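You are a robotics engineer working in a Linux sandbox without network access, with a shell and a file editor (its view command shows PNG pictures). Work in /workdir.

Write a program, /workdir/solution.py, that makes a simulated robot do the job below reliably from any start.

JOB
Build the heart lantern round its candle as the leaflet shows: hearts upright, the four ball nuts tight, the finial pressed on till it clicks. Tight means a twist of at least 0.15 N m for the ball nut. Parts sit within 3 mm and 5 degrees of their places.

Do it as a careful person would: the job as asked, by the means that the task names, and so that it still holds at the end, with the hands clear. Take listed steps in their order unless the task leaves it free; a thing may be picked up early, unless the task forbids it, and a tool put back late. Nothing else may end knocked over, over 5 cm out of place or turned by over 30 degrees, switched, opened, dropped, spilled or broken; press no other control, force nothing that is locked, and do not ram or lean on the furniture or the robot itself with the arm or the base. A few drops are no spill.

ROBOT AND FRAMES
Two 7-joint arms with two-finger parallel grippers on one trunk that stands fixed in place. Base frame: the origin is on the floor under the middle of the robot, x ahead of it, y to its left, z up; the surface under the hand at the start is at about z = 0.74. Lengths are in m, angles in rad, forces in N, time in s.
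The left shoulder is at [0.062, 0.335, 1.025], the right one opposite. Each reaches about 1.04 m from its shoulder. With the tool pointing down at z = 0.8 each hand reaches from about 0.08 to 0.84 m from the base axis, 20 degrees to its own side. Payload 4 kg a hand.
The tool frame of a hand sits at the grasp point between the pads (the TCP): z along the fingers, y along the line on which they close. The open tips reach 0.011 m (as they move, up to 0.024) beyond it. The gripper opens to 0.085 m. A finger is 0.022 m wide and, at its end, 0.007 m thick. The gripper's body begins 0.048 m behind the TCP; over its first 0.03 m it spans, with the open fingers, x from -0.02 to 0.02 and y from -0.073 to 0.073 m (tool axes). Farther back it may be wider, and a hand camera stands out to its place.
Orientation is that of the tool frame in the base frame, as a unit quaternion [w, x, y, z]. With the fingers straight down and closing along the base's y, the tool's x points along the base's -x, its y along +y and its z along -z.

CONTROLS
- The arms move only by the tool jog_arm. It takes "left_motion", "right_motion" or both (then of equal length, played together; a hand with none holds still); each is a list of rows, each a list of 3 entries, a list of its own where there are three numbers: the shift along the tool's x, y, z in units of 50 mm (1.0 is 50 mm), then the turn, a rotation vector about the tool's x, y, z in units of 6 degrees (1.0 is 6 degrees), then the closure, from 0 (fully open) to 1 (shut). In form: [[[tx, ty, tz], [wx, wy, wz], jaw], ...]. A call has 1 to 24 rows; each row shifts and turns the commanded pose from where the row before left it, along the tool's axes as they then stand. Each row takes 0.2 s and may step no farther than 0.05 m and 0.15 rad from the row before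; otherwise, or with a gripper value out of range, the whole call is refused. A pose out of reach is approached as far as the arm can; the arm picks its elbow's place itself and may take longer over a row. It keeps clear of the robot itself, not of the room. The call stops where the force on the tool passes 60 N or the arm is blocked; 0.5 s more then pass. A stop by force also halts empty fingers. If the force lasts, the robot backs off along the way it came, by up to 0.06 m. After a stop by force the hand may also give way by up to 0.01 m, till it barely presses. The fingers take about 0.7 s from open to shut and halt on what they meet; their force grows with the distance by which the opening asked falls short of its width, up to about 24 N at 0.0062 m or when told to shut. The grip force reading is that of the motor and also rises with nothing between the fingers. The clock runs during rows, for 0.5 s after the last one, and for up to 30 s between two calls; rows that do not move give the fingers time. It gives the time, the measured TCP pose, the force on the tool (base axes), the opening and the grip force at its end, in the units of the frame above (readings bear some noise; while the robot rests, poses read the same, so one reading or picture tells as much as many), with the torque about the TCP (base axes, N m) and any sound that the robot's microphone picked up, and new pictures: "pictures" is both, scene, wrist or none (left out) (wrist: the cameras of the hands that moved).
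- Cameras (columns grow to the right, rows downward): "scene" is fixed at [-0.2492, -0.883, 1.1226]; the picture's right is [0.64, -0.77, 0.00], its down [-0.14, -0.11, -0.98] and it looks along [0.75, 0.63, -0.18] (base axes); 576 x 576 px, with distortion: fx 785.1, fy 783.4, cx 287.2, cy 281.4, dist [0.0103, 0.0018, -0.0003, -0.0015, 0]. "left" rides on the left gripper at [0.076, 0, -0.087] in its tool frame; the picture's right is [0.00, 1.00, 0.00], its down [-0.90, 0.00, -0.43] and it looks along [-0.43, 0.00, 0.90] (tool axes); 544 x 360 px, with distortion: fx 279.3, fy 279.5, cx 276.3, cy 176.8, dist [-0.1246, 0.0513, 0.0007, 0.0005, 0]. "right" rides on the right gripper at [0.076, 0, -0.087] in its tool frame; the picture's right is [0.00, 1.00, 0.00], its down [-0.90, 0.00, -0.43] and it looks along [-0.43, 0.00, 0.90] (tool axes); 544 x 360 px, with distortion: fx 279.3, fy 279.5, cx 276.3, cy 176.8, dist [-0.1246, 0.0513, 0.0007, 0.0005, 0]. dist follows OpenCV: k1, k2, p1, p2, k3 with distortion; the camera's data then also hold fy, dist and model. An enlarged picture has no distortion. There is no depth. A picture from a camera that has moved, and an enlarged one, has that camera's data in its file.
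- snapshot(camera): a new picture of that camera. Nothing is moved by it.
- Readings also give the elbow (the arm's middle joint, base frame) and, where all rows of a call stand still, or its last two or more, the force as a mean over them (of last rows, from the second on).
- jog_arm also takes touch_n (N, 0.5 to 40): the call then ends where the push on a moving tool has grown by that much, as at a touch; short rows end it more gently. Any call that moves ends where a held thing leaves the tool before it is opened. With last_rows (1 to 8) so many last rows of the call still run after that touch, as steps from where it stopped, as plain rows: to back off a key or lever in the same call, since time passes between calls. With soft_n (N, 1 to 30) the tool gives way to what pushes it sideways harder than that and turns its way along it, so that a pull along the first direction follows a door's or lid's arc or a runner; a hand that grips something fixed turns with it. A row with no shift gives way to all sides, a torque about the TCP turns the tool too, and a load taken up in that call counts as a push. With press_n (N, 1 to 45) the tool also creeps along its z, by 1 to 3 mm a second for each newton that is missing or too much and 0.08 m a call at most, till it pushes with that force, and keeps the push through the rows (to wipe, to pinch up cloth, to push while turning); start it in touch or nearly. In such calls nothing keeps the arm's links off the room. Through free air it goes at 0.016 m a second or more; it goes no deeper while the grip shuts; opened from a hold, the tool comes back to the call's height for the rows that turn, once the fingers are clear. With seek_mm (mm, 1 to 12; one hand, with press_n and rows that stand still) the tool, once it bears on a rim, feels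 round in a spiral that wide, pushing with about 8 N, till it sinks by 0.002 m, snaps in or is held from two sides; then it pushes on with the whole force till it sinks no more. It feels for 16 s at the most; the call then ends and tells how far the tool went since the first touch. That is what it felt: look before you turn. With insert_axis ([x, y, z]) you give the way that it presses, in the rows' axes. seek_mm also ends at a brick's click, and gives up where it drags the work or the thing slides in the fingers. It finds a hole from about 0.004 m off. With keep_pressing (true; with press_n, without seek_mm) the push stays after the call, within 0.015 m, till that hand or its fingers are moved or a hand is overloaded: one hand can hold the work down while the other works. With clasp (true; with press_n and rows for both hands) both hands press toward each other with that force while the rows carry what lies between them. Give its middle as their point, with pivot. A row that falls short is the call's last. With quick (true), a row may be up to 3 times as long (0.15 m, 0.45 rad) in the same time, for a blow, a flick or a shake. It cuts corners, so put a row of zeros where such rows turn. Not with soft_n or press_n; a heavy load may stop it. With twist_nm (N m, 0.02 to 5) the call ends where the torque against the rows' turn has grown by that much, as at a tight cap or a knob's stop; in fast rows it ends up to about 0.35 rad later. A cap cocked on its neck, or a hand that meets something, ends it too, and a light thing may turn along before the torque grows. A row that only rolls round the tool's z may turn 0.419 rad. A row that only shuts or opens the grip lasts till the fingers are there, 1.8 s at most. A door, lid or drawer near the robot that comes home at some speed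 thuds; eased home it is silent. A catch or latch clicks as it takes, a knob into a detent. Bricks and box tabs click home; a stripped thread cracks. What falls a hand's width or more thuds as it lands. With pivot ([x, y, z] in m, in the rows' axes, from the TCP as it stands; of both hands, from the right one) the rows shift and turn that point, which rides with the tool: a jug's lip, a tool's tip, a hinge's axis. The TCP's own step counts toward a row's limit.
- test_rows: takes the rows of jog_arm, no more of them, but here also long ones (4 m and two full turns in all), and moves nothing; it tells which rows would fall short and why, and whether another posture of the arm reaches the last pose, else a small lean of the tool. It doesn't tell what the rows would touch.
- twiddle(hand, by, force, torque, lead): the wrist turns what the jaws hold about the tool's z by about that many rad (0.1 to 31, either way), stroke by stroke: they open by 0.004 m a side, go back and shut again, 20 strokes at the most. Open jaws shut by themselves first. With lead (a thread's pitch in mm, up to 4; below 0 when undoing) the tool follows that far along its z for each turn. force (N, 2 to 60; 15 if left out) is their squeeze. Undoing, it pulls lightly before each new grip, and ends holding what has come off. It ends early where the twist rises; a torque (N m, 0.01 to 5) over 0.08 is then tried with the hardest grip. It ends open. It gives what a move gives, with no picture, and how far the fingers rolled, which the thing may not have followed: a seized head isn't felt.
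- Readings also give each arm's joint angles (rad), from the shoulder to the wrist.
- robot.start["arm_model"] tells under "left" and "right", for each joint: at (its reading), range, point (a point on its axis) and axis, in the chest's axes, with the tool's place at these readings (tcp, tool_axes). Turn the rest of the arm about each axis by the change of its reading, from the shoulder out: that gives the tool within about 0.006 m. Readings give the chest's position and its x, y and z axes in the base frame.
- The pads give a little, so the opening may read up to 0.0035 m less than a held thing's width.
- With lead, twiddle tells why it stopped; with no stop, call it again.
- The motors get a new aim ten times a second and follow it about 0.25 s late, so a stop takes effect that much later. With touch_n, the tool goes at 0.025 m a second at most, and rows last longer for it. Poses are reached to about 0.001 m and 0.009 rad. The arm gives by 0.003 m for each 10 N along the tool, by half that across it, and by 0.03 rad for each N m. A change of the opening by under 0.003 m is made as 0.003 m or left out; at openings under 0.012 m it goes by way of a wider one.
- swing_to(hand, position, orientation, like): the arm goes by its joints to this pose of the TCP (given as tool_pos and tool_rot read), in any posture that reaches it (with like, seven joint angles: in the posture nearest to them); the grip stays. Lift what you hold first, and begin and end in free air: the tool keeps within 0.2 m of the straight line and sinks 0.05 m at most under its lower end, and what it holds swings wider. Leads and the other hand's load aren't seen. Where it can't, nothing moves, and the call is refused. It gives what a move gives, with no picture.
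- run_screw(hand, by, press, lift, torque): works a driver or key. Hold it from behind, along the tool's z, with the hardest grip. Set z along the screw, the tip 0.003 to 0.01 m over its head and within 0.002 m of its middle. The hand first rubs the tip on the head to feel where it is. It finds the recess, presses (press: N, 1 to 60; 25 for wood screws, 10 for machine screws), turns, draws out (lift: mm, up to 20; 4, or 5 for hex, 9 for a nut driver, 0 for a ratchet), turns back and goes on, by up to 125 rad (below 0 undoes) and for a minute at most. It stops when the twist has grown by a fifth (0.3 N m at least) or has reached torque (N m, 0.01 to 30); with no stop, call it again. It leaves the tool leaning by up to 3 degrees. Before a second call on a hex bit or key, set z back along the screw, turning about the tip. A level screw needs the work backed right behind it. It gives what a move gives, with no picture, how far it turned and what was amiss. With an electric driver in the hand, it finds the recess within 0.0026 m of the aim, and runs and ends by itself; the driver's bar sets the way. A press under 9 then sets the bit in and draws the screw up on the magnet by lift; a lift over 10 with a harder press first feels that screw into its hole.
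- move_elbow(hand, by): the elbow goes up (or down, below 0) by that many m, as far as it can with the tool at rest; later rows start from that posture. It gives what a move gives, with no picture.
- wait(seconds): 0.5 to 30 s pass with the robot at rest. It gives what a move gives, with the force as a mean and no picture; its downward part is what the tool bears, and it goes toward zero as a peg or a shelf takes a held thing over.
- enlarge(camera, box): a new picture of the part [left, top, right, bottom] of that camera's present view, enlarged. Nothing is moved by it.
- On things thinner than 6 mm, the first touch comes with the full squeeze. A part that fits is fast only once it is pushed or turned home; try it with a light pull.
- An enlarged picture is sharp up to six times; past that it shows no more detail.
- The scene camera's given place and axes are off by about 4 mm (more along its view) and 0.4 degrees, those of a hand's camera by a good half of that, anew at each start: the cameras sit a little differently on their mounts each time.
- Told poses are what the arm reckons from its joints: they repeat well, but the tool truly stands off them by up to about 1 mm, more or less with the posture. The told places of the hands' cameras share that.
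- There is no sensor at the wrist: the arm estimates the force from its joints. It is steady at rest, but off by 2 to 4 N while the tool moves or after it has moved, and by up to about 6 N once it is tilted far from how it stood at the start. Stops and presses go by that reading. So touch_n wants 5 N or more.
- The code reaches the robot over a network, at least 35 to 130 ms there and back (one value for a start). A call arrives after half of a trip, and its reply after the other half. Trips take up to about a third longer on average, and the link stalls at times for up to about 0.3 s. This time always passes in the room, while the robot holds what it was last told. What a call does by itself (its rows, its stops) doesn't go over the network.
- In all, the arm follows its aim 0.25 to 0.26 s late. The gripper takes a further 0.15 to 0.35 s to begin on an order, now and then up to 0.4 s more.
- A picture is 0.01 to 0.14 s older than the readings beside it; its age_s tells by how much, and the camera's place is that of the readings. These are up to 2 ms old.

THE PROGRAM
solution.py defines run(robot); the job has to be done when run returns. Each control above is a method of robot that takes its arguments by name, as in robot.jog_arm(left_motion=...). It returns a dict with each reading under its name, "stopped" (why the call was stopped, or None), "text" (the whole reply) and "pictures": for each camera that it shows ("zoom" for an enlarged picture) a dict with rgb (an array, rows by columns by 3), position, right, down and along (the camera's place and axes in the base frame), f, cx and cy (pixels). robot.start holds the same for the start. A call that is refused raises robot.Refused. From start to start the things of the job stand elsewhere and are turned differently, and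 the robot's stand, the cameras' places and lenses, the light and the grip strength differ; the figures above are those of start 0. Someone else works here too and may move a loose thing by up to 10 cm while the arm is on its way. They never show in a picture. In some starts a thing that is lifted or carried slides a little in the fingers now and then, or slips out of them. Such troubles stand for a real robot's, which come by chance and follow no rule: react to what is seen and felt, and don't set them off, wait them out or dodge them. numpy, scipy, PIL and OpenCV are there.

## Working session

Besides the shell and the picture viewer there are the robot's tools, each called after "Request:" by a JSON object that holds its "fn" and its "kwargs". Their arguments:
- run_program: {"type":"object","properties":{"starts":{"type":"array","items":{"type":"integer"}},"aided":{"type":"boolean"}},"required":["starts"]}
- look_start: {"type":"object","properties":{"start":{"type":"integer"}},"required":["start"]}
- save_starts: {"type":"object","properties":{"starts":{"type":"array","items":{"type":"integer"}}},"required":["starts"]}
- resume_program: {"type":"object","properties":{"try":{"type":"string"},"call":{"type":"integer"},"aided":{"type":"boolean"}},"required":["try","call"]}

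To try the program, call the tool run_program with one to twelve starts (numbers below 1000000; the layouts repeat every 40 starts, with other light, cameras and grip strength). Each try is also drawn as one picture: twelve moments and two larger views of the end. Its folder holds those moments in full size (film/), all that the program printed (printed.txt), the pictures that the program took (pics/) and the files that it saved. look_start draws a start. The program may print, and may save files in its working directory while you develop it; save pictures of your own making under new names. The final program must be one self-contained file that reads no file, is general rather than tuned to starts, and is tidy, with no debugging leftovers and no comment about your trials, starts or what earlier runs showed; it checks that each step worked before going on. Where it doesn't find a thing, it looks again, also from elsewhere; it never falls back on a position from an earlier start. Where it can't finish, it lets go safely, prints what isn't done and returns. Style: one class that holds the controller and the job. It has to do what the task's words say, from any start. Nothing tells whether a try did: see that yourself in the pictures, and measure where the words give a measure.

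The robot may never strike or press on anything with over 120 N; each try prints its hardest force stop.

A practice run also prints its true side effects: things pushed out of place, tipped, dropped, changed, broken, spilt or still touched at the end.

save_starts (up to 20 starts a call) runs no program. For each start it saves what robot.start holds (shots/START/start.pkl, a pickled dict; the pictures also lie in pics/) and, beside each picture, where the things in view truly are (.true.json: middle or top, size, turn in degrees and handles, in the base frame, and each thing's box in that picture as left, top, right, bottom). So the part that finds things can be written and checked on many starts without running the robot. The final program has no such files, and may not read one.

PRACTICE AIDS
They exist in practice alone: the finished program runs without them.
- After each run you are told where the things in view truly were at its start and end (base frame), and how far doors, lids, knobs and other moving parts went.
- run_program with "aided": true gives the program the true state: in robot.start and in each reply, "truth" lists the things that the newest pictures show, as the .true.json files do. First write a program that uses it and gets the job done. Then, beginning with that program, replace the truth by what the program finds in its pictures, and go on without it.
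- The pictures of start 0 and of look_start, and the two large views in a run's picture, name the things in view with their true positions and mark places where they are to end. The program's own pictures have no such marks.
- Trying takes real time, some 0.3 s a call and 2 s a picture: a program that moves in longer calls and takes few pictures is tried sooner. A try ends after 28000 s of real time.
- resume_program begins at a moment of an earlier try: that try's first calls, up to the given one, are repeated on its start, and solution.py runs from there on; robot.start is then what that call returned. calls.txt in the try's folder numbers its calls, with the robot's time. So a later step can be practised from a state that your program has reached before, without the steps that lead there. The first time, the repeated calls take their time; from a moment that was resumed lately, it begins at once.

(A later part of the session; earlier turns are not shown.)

View /workdir/v/a.png

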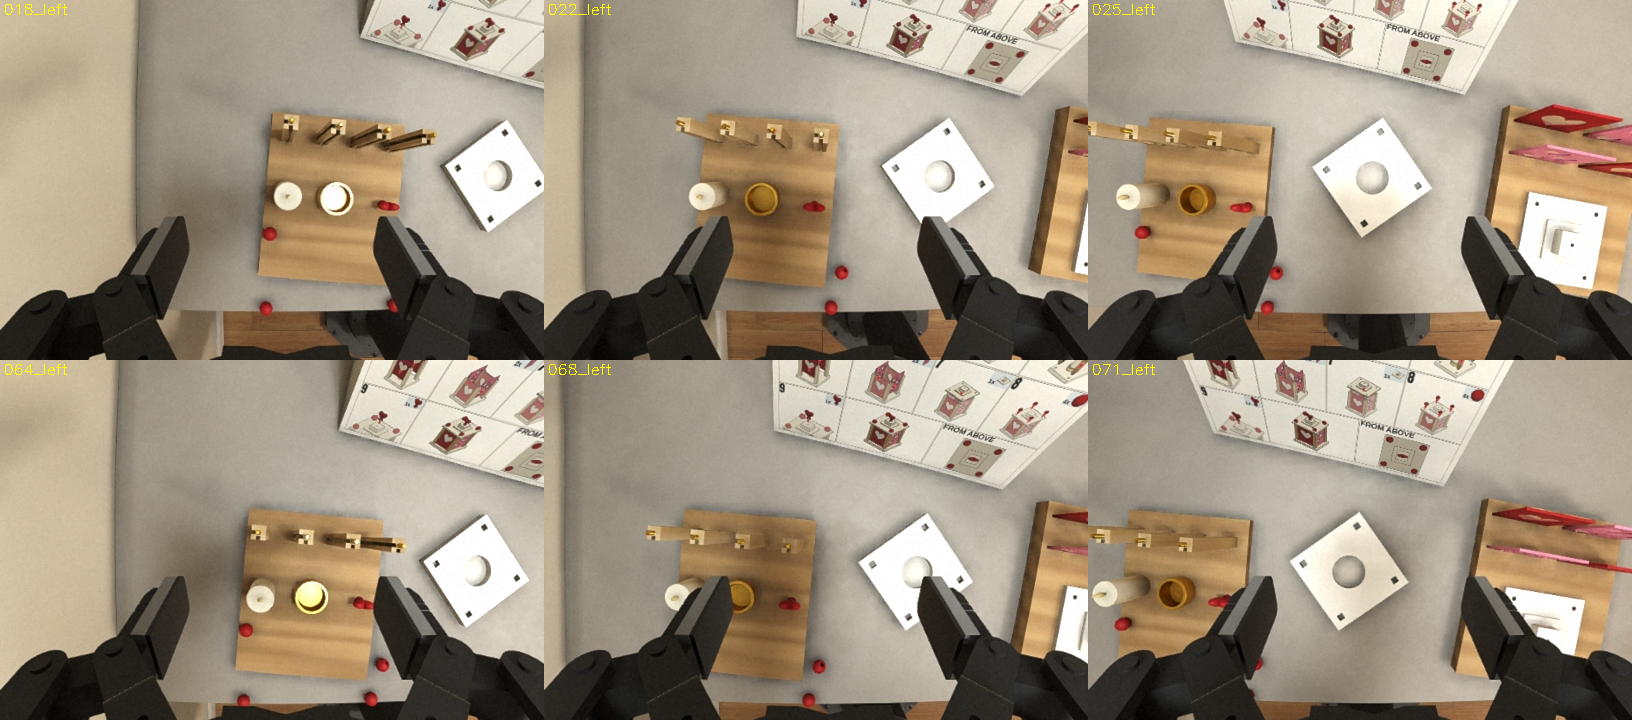

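View /workdir/v/b.png

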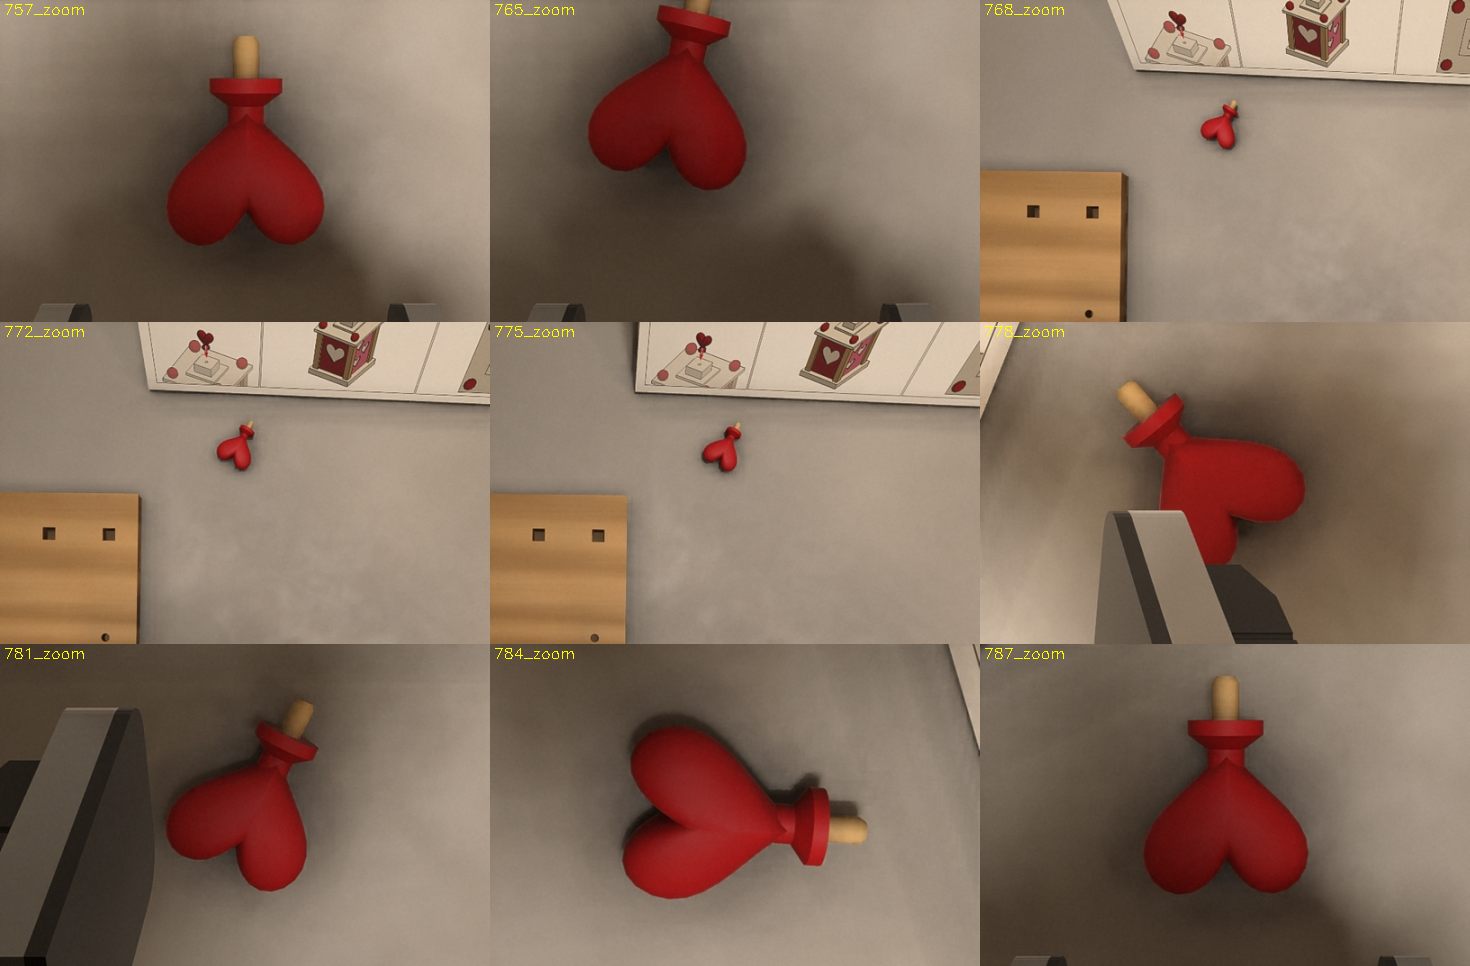

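```bash
cd /workdir && wc -l src/*.py && cat src/10_head.py src/20_kit.py
```

```text
   232 src/10_head.py
   185 src/20_kit.py
   279 src/30_motion.py
   246 src/40_vision.py
   287 src/50_find.py
   213 src/60_handle.py
   243 src/70_job.py
   143 src/75_panel.py
   185 src/80_top.py
    76 src/90_run.py
  2089 total
"""Builds the heart lantern round its candle, step by step as the leaflet shows."""

from itertools import product
from types import SimpleNamespace

import cv2
import numpy as np
from scipy.ndimage import distance_transform_edt, grey_erosion, map_coordinates
from scipy.optimize import differential_evolution, least_squares
from scipy.spatial.transform import Rotation

MM = 0.001
DEG = np.pi / 180
UP = np.array([0.0, 0.0, 1.0])
TABLE = 0.74
HANDS = ("left", "right")
OTHER = {"left": "right", "right": "left"}
ALL_ROUND = np.arange(24) * np.pi / 12
QUARTERS = np.arange(4) * np.pi / 2


# ---------------------------------------------------------------- geometry

def turn(vector):
    return cv2.Rodrigues(np.array(vector, float))[0]


def turn_of(matrix):
    return Rotation.from_matrix(matrix[:3, :3]).as_rotvec()


def frame(place=(0, 0, 0), rotation=None, yaw=0.0):
    pose = np.eye(4)
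    pose[:3, :3] = turn(yaw * UP) if rotation is None else rotation
    pose[:3, 3] = place
    return pose


def inverse(pose):
    return frame(-pose[:3, :3].T @ pose[:3, 3], pose[:3, :3].T)


def apply(pose, points):
    return np.asarray(points) @ pose[:3, :3].T + pose[:3, 3]


def raised(pose, height):
    return frame(height * UP) @ pose


def backed(pose, way):
    """A tool pose drawn back along the fingers."""
    return pose @ frame(-way * UP)


def yaw_of(pose):
    return np.arctan2(pose[1, 0], pose[0, 0])


def tilt_of(pose):
    return np.arccos(np.clip(pose[2, 2], -1, 1))


def wrap(angle, period=2 * np.pi):
    return (angle + period / 2) % period - period / 2


def apart(a, b):
    """Level distance between two poses."""
    return np.linalg.norm(a[:2, 3] - b[:2, 3])


def gap(a, b):
    """The distance and the angle between two poses."""
    return np.linalg.norm(a[:3, 3] - b[:3, 3]), np.linalg.norm(turn_of(inverse(a) @ b))


def blend(a, b, part):
    """The pose that lies part of the way from a to b."""
    change = inverse(a) @ b
    return a @ frame(part * change[:3, 3], turn(part * turn_of(change)))


def align(a, b):
    """The smallest rotation that turns direction a into direction b."""
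    axis = np.cross(a, b)
    size = np.linalg.norm(axis)
    return turn(axis / max(size, 1e-12) * np.arctan2(size, np.dot(a, b)))


def downward(place, yaw=0.0, pitch=0.0):
    """A tool pose with the fingers down; a positive pitch lowers the camera's side."""
    return frame(place, turn(yaw * UP) @ turn([0, np.pi - pitch, 0]))


def disc(radius, z=0.0, x=0.0, y=0.0, count=48):
    angle = np.arange(count) * 2 * np.pi / count
    return np.column_stack([x + radius * np.cos(angle), y + radius * np.sin(angle),
                            np.full(count, z)]) * MM


def drum(radius, height):
    """A cylinder with chamfered rims."""
    return np.vstack([disc(radius - 1), disc(radius, 1), disc(radius, height - 1), disc(radius - 1, height)])


def corners(xs, ys, zs):
    return lattice(xs, ys, zs) * MM


def square(half, z=0.0, x=0.0, y=0.0):
    return corners((x - half, x + half), (y - half, y + half), (z,))


def ball(radius, count=500):
    z = (2 * np.arange(count) + 1) / count - 1
    angle, ring = np.arange(count) * np.pi * (3 - 5 ** 0.5), np.sqrt(1 - z * z)
    return np.column_stack([ring * np.cos(angle), ring * np.sin(angle), z]) * radius * MM


def block(xs, ys, zs, rounding=0.0):
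    """A solid between these bounds (mm), its upright edges rounded: (middle, half size, rounding)."""
    low, high = np.sort([xs, ys, zs], axis=1).T * MM
    return (low + high) / 2, (high - low) / 2, rounding * MM


def pillar(half, zs, rounded=False):
    return block((-half, half), (-half, half), zs, half if rounded else 0.0)


def filling(solid, spacing=0.009):
    """Points all over a solid's surface."""
    middle, half, rounding = solid
    points = lattice(*[np.linspace(-h, h, int(2 * h / spacing) + 2) for h in half])
    points = points[(abs(points) > half - 1e-9).any(1)]
    if rounding:
        points[:, :2] *= rounding / np.maximum(np.hypot(*points[:, :2].T), rounding)[:, None]
    return points + middle


def distance(points, pose, solid):
    """Signed distance of points from a solid that stands at pose."""
    middle, half, rounding = solid
    out = abs(apply(inverse(pose), points) - middle) - half
    flat = out[..., :2] + rounding
    side = np.linalg.norm(np.maximum(flat, 0), axis=-1) + np.minimum(flat.max(-1), 0) - rounding
    return (np.hypot(np.maximum(side, 0), np.maximum(out[..., 2], 0))
            + np.minimum(np.maximum(side, out[..., 2]), 0))


def shadowed(eye, points, pose, solid, margin):
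    """Which points a solid hides from the eye."""
    middle, half, _ = solid
    start = apply(inverse(pose), eye) - middle
    ray = apply(inverse(pose), points) - middle - start + 1e-12
    a, b = (-half - margin - start) / ray, (half + margin - start) / ray
    enter, leave = np.minimum(a, b).max(-1), np.maximum(a, b).min(-1)
    return (enter < leave) & (leave > 0) & (enter < 1 - 3 * margin / np.linalg.norm(ray, axis=-1))


def span(reach, step):
    """Steps from -reach to reach."""
    return np.arange(-round(reach / step), round(reach / step) + 1) * step


def lattice(*axes):
    """All points with their coordinates from these ranges."""
    return np.stack(np.meshgrid(*axes, indexing="ij"), -1).reshape(-1, len(axes))


def steepest(layers):
    """The gradient, as a complex number, of whichever layer changes the most at each place."""
    slopes = np.array([np.gradient(layer, axis=0) + 1j * np.gradient(layer, axis=1) for layer in layers])
    return np.take_along_axis(slopes, abs(slopes).argmax(0)[None], 0)[0]


def trace(clouds, flats, spacing):
    """Points and short tangents along the joint outline of convex clouds; flats are their images."""
    rings = [cv2.convexHull(np.float32(flat), returnPoints=False)[:, 0] for flat in flats]
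    rings = [np.r_[ring, ring[0]] for ring in rings]
    points, tangents = [], []
    for cloud, flat, ring in zip(clouds, flats, rings):
        run = np.r_[0, np.cumsum(np.linalg.norm(np.diff(flat[ring], axis=0), axis=1))]
        count = int(np.clip(run[-1] / spacing, 12, 600))
        along = (np.arange(count) + 0.5) / count * run[-1]
        here, ahead, behind = (
            np.column_stack([np.interp((along + offset) % run[-1], run, values)
                             for values in np.hstack([cloud, flat])[ring].T]) for offset in (0, 0.3, -0.3))
        free = np.ones(count, bool)
        for other, hull in zip(flats, rings):
            if other is not flat:
                side, way = np.diff(other[hull], axis=0), here[:, None, 3:] - other[hull[:-1]]
                free &= (side[:, 0] * way[..., 1] < side[:, 1] * way[..., 0]).any(1)
        points.append(here[free, :3])
        tangents.append((ahead - behind)[free, :3])
    return np.vstack(points), np.vstack(tangents)


# ---------------------------------------------------------------- the gripper

OPENING = 0.0853
CAMERA = frame([0.0757, 0, -0.0866], turn([0, -25.5 * DEG, 0]) @ turn(90 * DEG * UP))


def tip_reach(width):
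    """How far the fingertips reach beyond the TCP at this opening."""
    return np.sqrt(0.0575 ** 2 - (width / 2 - 0.0057) ** 2) - 0.033


def hand_solids(width):
    """The fingers, palm, cameras and wrist, in the tool frame."""
    pad, tip = width / 2 / MM, tip_reach(width) / MM
    knuckle = 64 + 10 * width / OPENING
    solids = [block((-21, 21), (-43, 43), (-103, -48)), pillar(39, (-220, -103), True),
              block((-56, -32), (-18, 18), (-121, -82)), block((30, 100), (-14, 14), (-125, -86)),
              block((30, 82), (-47, 47), (-173, -148)), pillar(47, (-350, -220), True)]
    for side in (-1, 1):
        for half, inner, outer, zs in ((11, pad, pad + 7.5, (tip - 38, tip)),
                                       (11, pad + 7, pad + 14, (tip - 38, tip - 6)),
                                       (20, max(pad - 4, 1), pad + 14, (tip - 68, tip - 38)),
                                       (14, pad, min(pad + 36, knuckle), (tip - 62, tip - 38)),
                                       (14, 35, knuckle, (-98, tip - 62))):
            solids.append(block((-half, half), (side * inner, side * outer), zs))
    return solids


def pinch(height, width, yaw, pitch):
    """The tool pose, from a round thing's middle, that takes it there with the fingertips clear of the ground."""
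    room, slope = height - 1.5 * MM, abs(np.sin(pitch))
    inset = min(0.011, 0.4 * room / max(slope, 0.01))
    depth = min((room - inset * slope) / np.cos(pitch), 0.0055)
    return downward([0, 0, 0], yaw, pitch) @ frame([np.sign(pitch) * (inset - 0.011), 0, depth - tip_reach(width)])

# ---------------------------------------------------------------- the kit (mm)
# A part's origin is the middle of its foot; a nut's is the middle of its ball, and the
# finial's lies between its lobes. A post's grooves face its +x and +y, a panel's front its -y.

CORNERS = [(-55, -55), (55, -55), (55, 55), (-55, 55)]
PANELS = ("red panel", "pink panel")
PANEL = [block((-50.5, 50.5), (-2, 2), (0, 128))]
SOLIDS = {
    "leaflet": [block((-3, 40), (-215, 215), (0, 303))],
    "post rack": [block((-140, 140), (-115, 115), (0, 15))],
    "panel rack": [block((-150, 150), (-125, 125), (0, 30))],
    "base": [pillar(72, (0, 18))],
    "cup": [pillar(27, (0, 29), True)],
    "candle": [pillar(20, (0, 70), True), pillar(5, (70, 89), True)],
    "post": [pillar(5, (0, 12)), pillar(9, (12, 141)), pillar(3, (141, 156), True)],
    "red panel": PANEL,
    "pink panel": PANEL,
    "roof": [pillar(72, (0, 8)), pillar(34, (8, 14)), pillar(20, (14, 34))],
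    "nut": [pillar(12, (-9, 12), True)],
    "finial": [block((-18, 18), (-7, 7), (-20, 8)), pillar(8, (-30, -20), True),
               pillar(3, (-39, -30), True)],
}

# Outlines to be found in pictures: (clouds of points whose convex hulls make up the shape, colour,
# +1 where the inside has more of that colour, -1 where it has less, 0 where either may be).
LOBE = np.vstack([ball(1) * [8.7, 7, 11.6] @ turn([0, -25.5 * DEG, 0]) + [0.0082, 0, -0.0033], -0.0244 * UP])
FINIAL = [LOBE, LOBE * [-1, 1, 1], np.vstack([disc(8, -30), disc(8, -27), disc(4, -24)]),
          np.vstack([disc(4, -24), disc(4, -14)])]
LEAN = turn([0, 31 * DEG, 0])
POST_TOP = [corners(xs, ys, (141,)) for xs, ys in (((-9, 9), (-9, -2.6)), ((-9, -2.6), (-8.9, 9)),
                                                   ((-3, 4), (-3, 4)), ((2.6, 9), (2.6, 9)))]
PANEL_OUTLINE = ([([corners((-50.5, 50.5), (-2, 2), (6, 128))], "red", 1)]
                 + [([corners((x,), (-2, 2), (6, 128))], "red", 0) for x in (-50.5, 50.5)])
PANEL_ENDS = {side: [([corners((side * 50.5, side * 20), (-2, 2), (6, 128))], "red", 1),
                     ([corners((side * 50.5,), (-1.2, 1.2), (6,))], "red", 0),
                     ([corners((side * 50.5,), (-1.2, 1.2), (128,))], "any", 0)] for side in (-1, 1)}
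OUTLINES = {
    "table": [([corners((0, 40), (-300, 300), (0,))], "white", 1)],
    "leaflet": [([corners((0, 60), (-210, 210), (0,)) @ LEAN], "white", 1)],
    "post rack": [([corners((-140, 140), (-115, 115), (15,))], "warm", 1)],
    "panel rack": [([corners((-150, 150), (-125, 125), (30,))], "warm", 1)],
    "base": [([square(72, 18)], "white", 1), ([disc(27.6, 18)], "white", -1)]
    + [([square(5.3, 18, x, y)], "white", -1) for x, y in CORNERS],
    "roof": [([square(72, 8)], "white", 1), ([corners((-72, 72), (-72, 72), (0, 8))], "any", 0),
             ([disc(3.2, 34)], "white", -1)] + [([disc(3.6, 8, x, y)], "white", -1) for x, y in CORNERS],
    "cup": [([disc(26, 29)], "any", 0), ([disc(22, 29)], "any", 0), ([drum(27, 29)], "any", 0)],
    "candle": [([disc(19, 70)], "any", 0), ([drum(20, 70)], "any", 0)],
    "post": [(POST_TOP, "any", 0), ([corners((-9, 9), (-9, 9), (12, 141))], "any", 0)],
    "red panel": PANEL_OUTLINE,
    "pink panel": PANEL_OUTLINE,
    "stud": [([np.vstack([disc(3), disc(3, 5.5), disc(2, 7)])], "warm", 1)],
    "nut": [([ball(11.7)], "red", 1)],
    "finial": [(FINIAL, "red", 1)],
}

# Things that may fall over: how high their middle then lies and how far it is from their foot,
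# the slopes (degrees) at which to look for them, and their outlines.
LYING = {"cup": (27, 14.5), "candle": (20, 35), "post": (9, 76.5), "red panel": (2, 64), "pink panel": (2, 64)}
SLOPES = {"cup": (0, -30, -60, -85), "candle": (0, -14, 14, -35, 35, 60), "post": (0, -14, 14, -35, 35, 60, 79)}
FALLEN = {
    "cup": [([drum(27, 29)], "any", 0)],
    "post": [([corners((-9, 9), (-9, 9), (12, 141)), corners((-5, 5), (-5, 5), (0, 13)),
               np.vstack([disc(3, 140), disc(3, 156)])], "any", 0)],
    "candle": [([drum(20, 70), np.vstack([disc(2, 69), disc(4.5, 77), disc(1, 89)])], "any", 0)],
    **dict.fromkeys(PANELS, [([corners((-50.5, 50.5), (-2, 2), (0, 128))], "red", 1)]),
}

# Points near a panel's rim at which the fingertips may take it, and how wide they come.
RIM = [(x, z) for x in np.linspace(-32, 32, 5) for z in np.linspace(18, 110, 6) if abs(x) == 32 or abs(z - 64) == 46]
RIM_OPENING = 0.034

# Ways to pinch the lying finial, across its lobes, from end to end and across its collar: where, how wide, which way.
FINIAL_WAYS = ((0, 0.035, np.pi / 2), (-0.0156, 0.047, 0), (-0.0285, 0.016, np.pi / 2))

NUT_HOLDS = [pinch(0.009, 0.024, yaw, 0) for yaw in ALL_ROUND]

# Points inside the hearts of the panels.
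HEART = np.array([(x, 0, z) for x, z in ((-11, 6), (-7, 8), (-12, 1), (-6, 3), (-6, -4), (0, 0), (0, -5), (0, -10),
                                         (6, -4), (6, 3), (12, 1), (7, 8), (11, 6))]) * MM
HEARTS = {"red panel": 2 * HEART + 0.073 * UP,
          "pink panel": np.vstack([HEART + np.array([x, 0, z]) * MM for x, z in ((-17, 99), (17, 70), (-17, 41))])}

# How things rest on a level surface, the yaws (degrees) to try, and the least match that counts.
STANCES = {"leaflet": frame(rotation=LEAN), "nut": frame([0, 0, 0.009]),
           "finial": frame([0, 0, 0.007], turn([92.3 * DEG, 0, 0]))}
YAWS = {"leaflet": range(-24, 25, 2), "post rack": range(-30, 31, 2), "panel rack": range(-30, 31, 2),
        "base": range(-45, 45, 3), "roof": range(-45, 45, 3), "finial": range(0, 360, 10)}
MATCH = {"table": 0.15, "leaflet": 0.2, "post rack": 0.45, "panel rack": 0.45, "cup": 0.4}
UPRIGHT_YAWS = {"cup": (0,), "candle": (0,), "post": range(0, 90, 10), **dict.fromkeys(PANELS, range(0, 180, 3))}
PLAY = {"cup": (3, 3, 0, 0, 0, 0), "candle": (3, 3, 0, 0, 0, 0), "nut": (3, 3, 0, 0, 0, 0),
        "finial": (3, 3, 0, 0, 0, 6), "post": (3, 3, 0, 0, 0, 2), "red panel": (2, 2, 0, 0, 0, 1),
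        "pink panel": (2, 2, 0, 0, 0, 1)}
GIRTHS = {"base": 46.7, "cup": 54, "candle": 40, "post": 18, "red panel": 4, "pink panel": 4, "roof": 39, "nut": 24,
          "finial": (35.2, 14, 46.7)}
# How far a thing may swing (degrees), shift and sink in the fingers.
SLIDES = {"nut": (0, 3, 6), "red panel": (13, 1.2, 38), "pink panel": (13, 1.2, 38)}
COLOURS = {"white": [(0, 0.3, 0.7)], "warm": [(1, 0, -1)], "red": [(1, -1.6, 0.6)], "any": np.eye(3)}


def tipped(tilt):
    """The pose of a nut that lies on its side, its hole toward +x."""
    return frame([0, 0, 0.0113], turn([0, -tilt, 0]))


def middle_of(kind, pose):
    """The frame halfway along the body of a thing that may fall over."""
    return pose @ frame(LYING[kind][1] * MM * UP)


def end_for_end(kind, pose):
    return middle_of(kind, pose) @ np.diag([-1, 1, -1, 1]) @ inverse(middle_of(kind, frame()))


def lying(kind, slope=0.0):
    """The pose of a fallen thing with its middle over the origin and its top toward -y."""
    height, middle = np.array(LYING[kind]) * MM
    height = height * np.cos(slope) + 0.95 * middle * abs(np.sin(slope))
    return frame(height * UP, turn([np.pi / 2 - slope, 0, 0])) @ frame(-middle * UP)


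def across(kind, shift, yaw, lean):
    """A hold across a cup, candle or post that lies, so far from its middle toward its top."""
    radius, middle = np.array(LYING[kind]) * MM
    return frame((middle + shift) * UP, turn([-np.pi / 2, 0, 0])) @ pinch(radius, 2 * radius, yaw, lean)


def rim_hold(x, z, swing, flip, lean=0.0):
    """A hold on a panel with the fingertips at a point (mm) of its face, the hand swung from the top
    toward +x and leant out of the panel's plane."""
    return (frame([x * MM, 0, z * MM], turn([0, swing, 0])) @ frame(0.012 * UP, turn([lean, 0, 0]))
            @ downward((tip_reach(0.004) - 0.012) * UP, flip))


def fallen(kind, pose):
    return kind in FALLEN and tilt_of(pose) > 5 * DEG


def outlines_of(kind, pose):
    return (FALLEN if fallen(kind, pose) else OUTLINES)[kind]


def play_of(kind, pose):
    """How far (mm, degrees) a resting thing may be from where it seems to be."""
    return np.array(PLAY[kind] if kind in PLAY and not fallen(kind, pose) else (3, 3, 0, 0, 0, 2))


def skin(kind):
    """Points all over a thing."""
    return np.vstack([filling(solid) for solid in SOLIDS[kind]])


def girth(kind, hold):
    """How wide a thing is between the fingers; hold is the tool's pose in its frame."""
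    if kind == "finial" and apply(hold, 0.02 * UP)[2] < -0.021:
        return 0.016
    return np.broadcast_to(GIRTHS[kind], 3)[abs(hold[:3, 1]).argmax()] * MM


def opening(kind, hold):
    """How wide the fingers have to be on their way to a hold."""
    aside = abs(hold[1, 3]) if kind in PANELS else 0
    return girth(kind, hold) + max(0.011 if kind == "finial" else 0.017, 2 * aside + 0.007)


def settled(kind, hold):
    """The hold as it is once a thing with flat faces has come to lie between the pads."""
    if kind not in ("post", "red panel", "pink panel"):
        return hold
    grip = inverse(hold)
    normal = grip[:3, abs(grip[1, :3]).argmax()]
    grip = frame(rotation=align(normal, [0, np.sign(normal[1]), 0])) @ grip
    return inverse(frame([0, -grip[1, 3], 0]) @ grip)


class Trouble(Exception):
    """A step didn't work out."""


class Slip(Trouble):
    """A thing came out of the fingers."""


class Stuck(Trouble):
    """A step didn't work out, and another try wouldn't help."""
```

```bash
cd /workdir && cat src/50_find.py
```

```text
    # ------------------------------------------------------------ finding things

    def all(self, *kinds):
        return [thing for thing in self.things if thing.kind in kinds]

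    def one(self, kind):
        return self.all(kind)[0]

    def add(self, kind, seat, on=None):
        """Lists a thing; its seat is its pose on what it stands on, or in the room."""
        pose = on.pose @ seat if on else seat
        self.things.append(SimpleNamespace(kind=kind, pose=pose, seat=seat, on=on, grip=None,
                                           built=None, lost=False))

    def put(self, thing, pose):
        """Notes where a thing is, and with it all that stands on it."""
        thing.pose = pose
        for other in self.things:
            if other.on is thing:
                other.pose = pose @ other.seat

    def surface(self, places):
        """The height of the table, a rack, or the lantern's base or roof under these places."""
        height = np.full(np.shape(places)[:-1], TABLE)
        for thing in self.all("post rack", "panel rack", "base", "roof"):
            if thing.kind.endswith("rack") or thing.built and not thing.lost:
                local = (np.asarray(places)[..., :2] - thing.pose[:2, 3]) @ thing.pose[:2, :2]
                for middle, half, _ in SOLIDS[thing.kind]:
                    top = thing.pose[2, 3] + middle[2] + half[2]
                    height = np.maximum(height, (abs(local) < half[:2]).all(-1) * top)
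        return height

    def find(self, kind, views, low, high, count=1):
        """The poses of up to so many things of a kind that rest in an area."""
        stance, yaws = STANCES.get(kind, frame()), np.array(YAWS.get(kind, [0])) * DEG
        others, rows = self.obstacles(), []
        area = np.stack(np.meshgrid(*np.linspace(low, high, 60).T), -1)
        for level in np.unique(self.surface(area)):
            part = area[self.surface(area) == level]
            places, scores, best = self.search(views, OUTLINES[kind], raised(stance, level), yaws,
                                               part.min(0) - 0.015, part.max(0) + 0.015, others)
            good = (scores > MATCH.get(kind, 0.5)) & (self.surface(places) == level)
            rows.append(np.column_stack([places[good], np.full(good.sum(), level), best[good], scores[good]]))
        rows, poses = np.vstack(rows), []
        while len(poses) < count:
            for pose, solid in others:
                rows = rows[distance(rows[:, :3] + 0.008 * UP, pose, solid) > 0.003]
            if not len(rows):
                break
            best = rows[rows[:, 4].argmax()]
            poses.append(frame(best[:3], yaw=best[3]) @ stance)
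            others = [(poses[-1], solid) for solid in SOLIDS.get(kind, [])]
        return poses

    def hover(self, hand, x, y):
        """Goes high over the table, with the camera straight down."""
        self.travel(hand, downward([x, y, 1.11], np.pi, -25.5 * DEG))

    def sweep(self, attempt):
        """Pictures of the whole table, from other places with each attempt."""
        x, shift = ((0.56, 0), (0.48, -0.07), (0.62, -0.04))[attempt]
        views = []
        for hand, ys in (("right", (-0.36, -0.14)), ("left", (0.44, 0.25, 0.06))):
            self.use(hand)
            for y in ys:
                self.hover(hand, x, y + shift)
                views.append(self.look(hand))
        return views

    def survey(self):
        """Finds the table's edge, the racks, the leaflet and all parts, and sets up the cameras."""
        views = []
        for attempt in range(3):
            views += self.sweep(attempt)
            missing = self.take_stock(views)
            if not missing:
                break
        else:
            raise Trouble(f"the {missing} wasn't found")
        for hand in HANDS:
            self.calibrate(hand)
        for view in views:
            view.eye = view.told @ self.mount[view.hand]
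        for rack in self.all("post rack", "panel rack"):
            self.put(rack, self.fit(views, OUTLINES[rack.kind], rack.pose, (5, 5, 0, 0, 0, 2), reach=0.007,
                                    covers=self.obstacles([rack]))[0])

    def take_stock(self, views):
        """Lists the things in these pictures; gives the first kind that is missing."""
        self.things, self.fixtures = [], []
        edge = self.find("table", views, (0.2, -0.02), (0.55, 0.02))
        if not edge:
            return "table"
        self.front = edge[0][0, 3]
        for kind, low, high in (("panel rack", (self.front + 0.12, -0.6), (0.8, -0.15)),
                                ("post rack", (self.front + 0.12, 0.05), (0.8, 0.55)),
                                ("leaflet", (self.front + 0.385, -0.15), (self.front + 0.47, 0.15))):
            poses = self.find(kind, views, low, high)
            if not poses:
                return kind
            self.add(kind, poses[0])
        for y in (-0.087, -0.029, 0.029, 0.087):
            self.add("post", frame([0.1, y, 0.003], yaw=np.pi / 2), self.one("post rack"))
        for x, y, colour in ((0.0675, -0.064, "red"), (0.0675, 0.064, "pink"),
                             (0.1225, 0.064, "red"), (0.1225, -0.064, "pink")):
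            self.add(colour + " panel", frame([x, y, 0.003], yaw=-np.pi / 2), self.one("panel rack"))
        rack, table = self.one("panel rack").pose[:2, 3], ((self.front, -0.55), (0.9, 0.65))
        for kind, count in (("roof", 1), ("base", 1), ("cup", 1), ("candle", 1), ("finial", 1), ("nut", 4)):
            poses = self.find(kind, views, *((rack - 0.1, rack + 0.1) if kind == "roof" else table), count)
            if len(poses) < count:
                return kind
            for pose in poses:
                self.add(kind, pose)
        self.wall = max(0.54, self.one("post rack").pose[1, 3] + 0.28)
        self.fixtures = [(frame([self.front, 0, TABLE]), block((0, 900), (-900, 900), (-50, 0))),
                         (frame([0, self.wall, TABLE]), block((0, 1200), (0, 200), (0, 900)))]
        return None

    def calibrate(self, hand):
        """Finds how the camera sits on the hand, from views of the base from several sides."""
        base = self.one("base")
        self.use(hand)
        for _ in range(3):
            views = []
            for yaw, pitch, shift in ((180, -25, (0.07, 0.03)), (100, 0, (0.02, 0.04)), (180, 0, (0.03, -0.04)),
                                      (260, 0, (0.02, -0.04))):
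                pose = downward(base.pose[:3, 3] + 0.2 * UP, yaw * DEG, pitch * DEG) @ frame([-shift[0], shift[1], 0])
                while self.slack(hand, pose) < 0:
                    pose[:2, 3] -= 0.02 * self.stretch(hand, pose)[:2]
                self.travel(hand, pose)
                views.append(self.look_at(hand, apply(base.pose, square(80, 18))))
            pose, share = self.fit(views, OUTLINES["base"], base.pose, (5, 5, 0, 0, 0, 3), reach=0.007,
                                   covers=self.obstacles([base]), calibrate=True)
            if share > 0.78:
                base.pose = pose
                return
            self.mount[hand] = np.eye(4)
            self.recover(base)
            self.use(hand)
        raise Trouble(f"the {hand} camera couldn't be set up")

    def locate(self, views, kind, pose, yaws, shifts, cell, covers=None):
        """Which of a pose's turns and shifts matches the pictures best: (score, pose)."""
        poses = [frame(pose[:3, 3], turn(yaw * DEG * UP) @ pose[:3, :3]) for yaw in yaws]
        scores = self.match(views, outlines_of(kind, pose), poses, shifts, cell, covers)
        liking = scores - 0.002 / cell * np.linalg.norm(shifts, axis=1) * (covers is not None)
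        k, j = np.unravel_index(liking.argmax(), scores.shape)
        return scores[k, j], frame(shifts[j]) @ poses[k]

    def spot(self, hand, thing, radius=0.012):
        """Looks closely at a thing where it is thought to be, and notes where it is; gives the picture."""
        outlines, play = outlines_of(thing.kind, thing.pose), play_of(thing.kind, thing.pose)
        top, held = np.vstack(outlines[0][0]), self.held[hand]
        view = self.look_at(hand, apply(thing.pose, top), radius + 0.005)
        covers = self.obstacles([thing])
        if held:
            covers += [(view.tool @ held.grip, solid) for solid in SOLIDS[held.kind]]
        cell = np.clip(np.ptp(top, axis=0).max() / 44, 0.5 * MM, 1.2 * MM)
        score, pose = self.locate([view], thing.kind, thing.pose, np.unique(np.arange(-3, 4) * play[5]),
                                  lattice(*[span(radius, cell)] * 2, [0]), cell, covers)
        pose, share = self.fit([view], outlines, pose, play, reach=2.5 * cell, covers=covers)
        if min(score, share) < 0.45:
            thing.lost = True
            raise Trouble(f"the {thing.kind} isn't where it was")
        if thing.on and not (thing.built and thing.kind == "post"):
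            change = pose @ inverse(thing.pose) if thing.kind == "roof" else frame((pose - thing.pose)[:3, 3])
            self.put(thing.on, change @ thing.on.pose)
        self.put(thing, pose)
        return view

    def landmark(self):
        """The part by which the lantern is found: its base or, once that is on, its roof."""
        return self.one("roof" if self.one("roof").built else "base")

    def free_hand(self, place):
        """The empty hand nearest to a place, with the other one out of its way."""
        hand = min(HANDS, key=lambda hand: abs(self.shoulder[hand][1] - place[1]) + bool(self.held[hand]))
        self.use(hand)
        return hand

    def scan(self, thing, place):
        """Poses round about a place at which a thing may be."""
        kind, hand, views = thing.kind, self.free_hand(place), []
        height = thing.pose[2, 3] if thing.built else TABLE + 0.08 * (kind in LYING)
        for dx, dy in ((-0.05, -0.12), (-0.15, 0), (-0.05, 0.12)):
            self.hover(hand, np.clip(place[0] + dx, 0.42, 0.6), np.clip(place[1] + dy, -0.45, 0.44))
            views.append(self.look_at(hand, square(160) + [*place, height]))
        places = lattice(*[span(0.18, 0.003)] * 2, [0])
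        if thing.built:
            pose = frame([*place, height], thing.pose[:3, :3])
            return [self.locate(views, kind, pose, YAWS[kind], places, 0.003)[1]]
        if kind not in LYING:
            return self.find(kind, views, place - 0.16, place + 0.16)
        places[:, :2] += place
        places[:, 2] = self.surface(places)
        places = np.unique(np.vstack([places, np.minimum(places, [9, 9, TABLE + 0.003])]), axis=0)
        for pose, solid in self.obstacles():
            places = places[distance(places + 0.05 * UP, pose, solid) > 0.006]
        stances = [(frame(), UPRIGHT_YAWS[kind])]
        stances += [(lying(kind, slope * DEG), range(0, 360, 4)) for slope in SLOPES.get(kind, ())]
        matches = [self.locate(views, kind, frame([*place, TABLE]) @ stance, yaws, places - [*place, TABLE], 0.003)
                   for stance, yaws in stances]
        poses = [pose for score, pose in sorted(matches, key=lambda match: -match[0])[:2] if score > 0.5]
        return self.fit_red_patch(views, place) + poses if kind in PANELS else poses

    def fit_fallen(self, views, kind, pose, covers):
        """The pose of a fallen thing, which may lie either way round or rolled, and the share of it that was found."""
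        ends = [end for end in (pose, end_for_end(kind, pose)) if tilt_of(end) < 145 * DEG]
        if kind in PANELS:
            starts, play = [pose, *self.fit_red_patch(views, middle_of(kind, pose)[:2, 3])], (5, 5, 5, 4, 4, 4)
        elif kind == "post":
            starts, play = [end @ frame(yaw=roll * DEG) for end in ends for roll in (0, -22, 22)], (5, 5, 5, 7, 7, 12)
        else:
            starts, play = ends, (5, 5, 5, 9, 7, 0)
        pose, share = max((self.fit(views, FALLEN[kind], start, play, middle_of(kind, start), 0.008, covers)
                           for start in starts), key=lambda fit: fit[1])
        in_view = np.mean([self.visible(view, apply(pose, skin(kind)), covers).mean() for view in views])
        return self.mouth_side(views, pose) if kind == "cup" else pose, share * (in_view > 0.4)

    def fit_propped(self, views, pose, covers):
        """The pose of a finial whose collar rests on something, and the share of it that was found, if that is most."""
        starts = [pose @ frame(rotation=turn([slope * DEG, 0, 0])) for slope in (15, 25, 40, 55)]
        pose, share = max((self.fit(views, OUTLINES["finial"], start, (4, 4, 4, 12, 12, 12), None, 0.006, covers)
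                           for start in starts), key=lambda fit: fit[1])
        return pose, share * (share > 0.65)

    def mouth_side(self, views, pose):
        """Which way round the cup lies, by whether its inner rim shows on the end that is seen best."""
        view, pose = max(product(views, (pose, end_for_end("cup", pose))),
                         key=lambda pair: apply(inverse(pair[1]), pair[0].eye[:3, 3])[2])
        share = self.fit([view], OUTLINES["cup"][1:2], pose, (1, 1, 0, 0, 0, 0), pose, 0.0015)[1]
        return pose if share > 0.5 else end_for_end("cup", pose)

    def confirm(self, kind, pose):
        """Looks closely from three sides at where a thing may be; gives its pose, or None."""
        cloud, views = apply(pose, skin(kind)), []
        x, y, _ = cloud.mean(0)
        hand, covers = self.free_hand((x, y)), self.obstacles()
        place = [max(x, 0.35), y, max(cloud[:, 2].max() + 0.11, 0.95)]
        for swing in (-1.3, 0, 1.3):
            self.approach(hand, downward(place, np.pi + swing) @ frame([0.02, 0, 0]))
            views.append(self.look_at(hand, cloud, 0.012))
        if fallen(kind, pose):
            pose, share = self.fit_fallen(views, kind, pose, covers)
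        if not fallen(kind, pose):
            pose, play = frame(pose[:3, 3], yaw=yaw_of(pose)) if kind in LYING else pose, play_of(kind, pose)
            yaws = np.add.outer(np.arange(-3, 4) * play[5], (0, 90, 180, 270) if kind == "post" else 0)
            score, pose = self.locate(views, kind, pose, np.unique(yaws),
                                      lattice(*[span(0.007, MM)] * 2, span(0.012, 2 * MM)), MM, covers)
            pose, share = self.fit(views, OUTLINES[kind], pose, play + (0, 0, 3, 0, 0, 0), reach=0.003, covers=covers)
            sink = self.surface(pose[:3, 3]) + (STANCES.get(kind, frame()) - pose)[2, 3]
            pose, share = raised(pose, sink * (abs(sink) < 0.004)), min(score, share)
        if kind == "finial" and share < 0.7:
            pose, share = max((pose, share), self.fit_propped(views, pose, covers), key=lambda fit: fit[1])
        twin = any(gap(other.pose, pose)[0] < 0.012 for other in self.things
                   if SOLIDS[other.kind] is SOLIDS[kind] and not other.lost)
        if share < (0.65 if fallen(kind, pose) else 0.5) or twin:
            return None
        return self.face_up(views, kind, pose) if kind in PANELS else pose

    def hunt(self, thing):
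        """The pose of a lost thing; it is looked for round about, and then all over the table."""
        last = thing.pose[:2, 3]
        places = sorted(lattice(self.front + np.array([0.1, 0.32]), span(0.44, 0.22)),
                        key=lambda place: np.linalg.norm(place - last))
        for place in [last, *places]:
            for guess in self.scan(thing, place):
                if (pose := self.confirm(thing.kind, guess)) is not None:
                    return pose
        raise Stuck(f"the {thing.kind} wasn't found again")

    def recover(self, thing):
        """Finds a thing again. What has come out of the lantern has to be built in anew."""
        whole = thing is self.landmark() or thing.kind == "base"
        if thing.built and not whole:
            self.recover(self.landmark())
        thing.lost = True
        pose = self.confirm(thing.kind, thing.pose) if thing.built else None
        if thing.built and whole:
            self.put(self.one("base"), (self.hunt(thing) if pose is None else pose)
                     @ inverse(thing.pose) @ self.one("base").pose)
        elif pose is None:
            self.done = [step for step in self.done if step != thing.built]
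            thing.on, thing.built = None, None
            self.put(thing, self.hunt(thing))
        thing.lost = False
```

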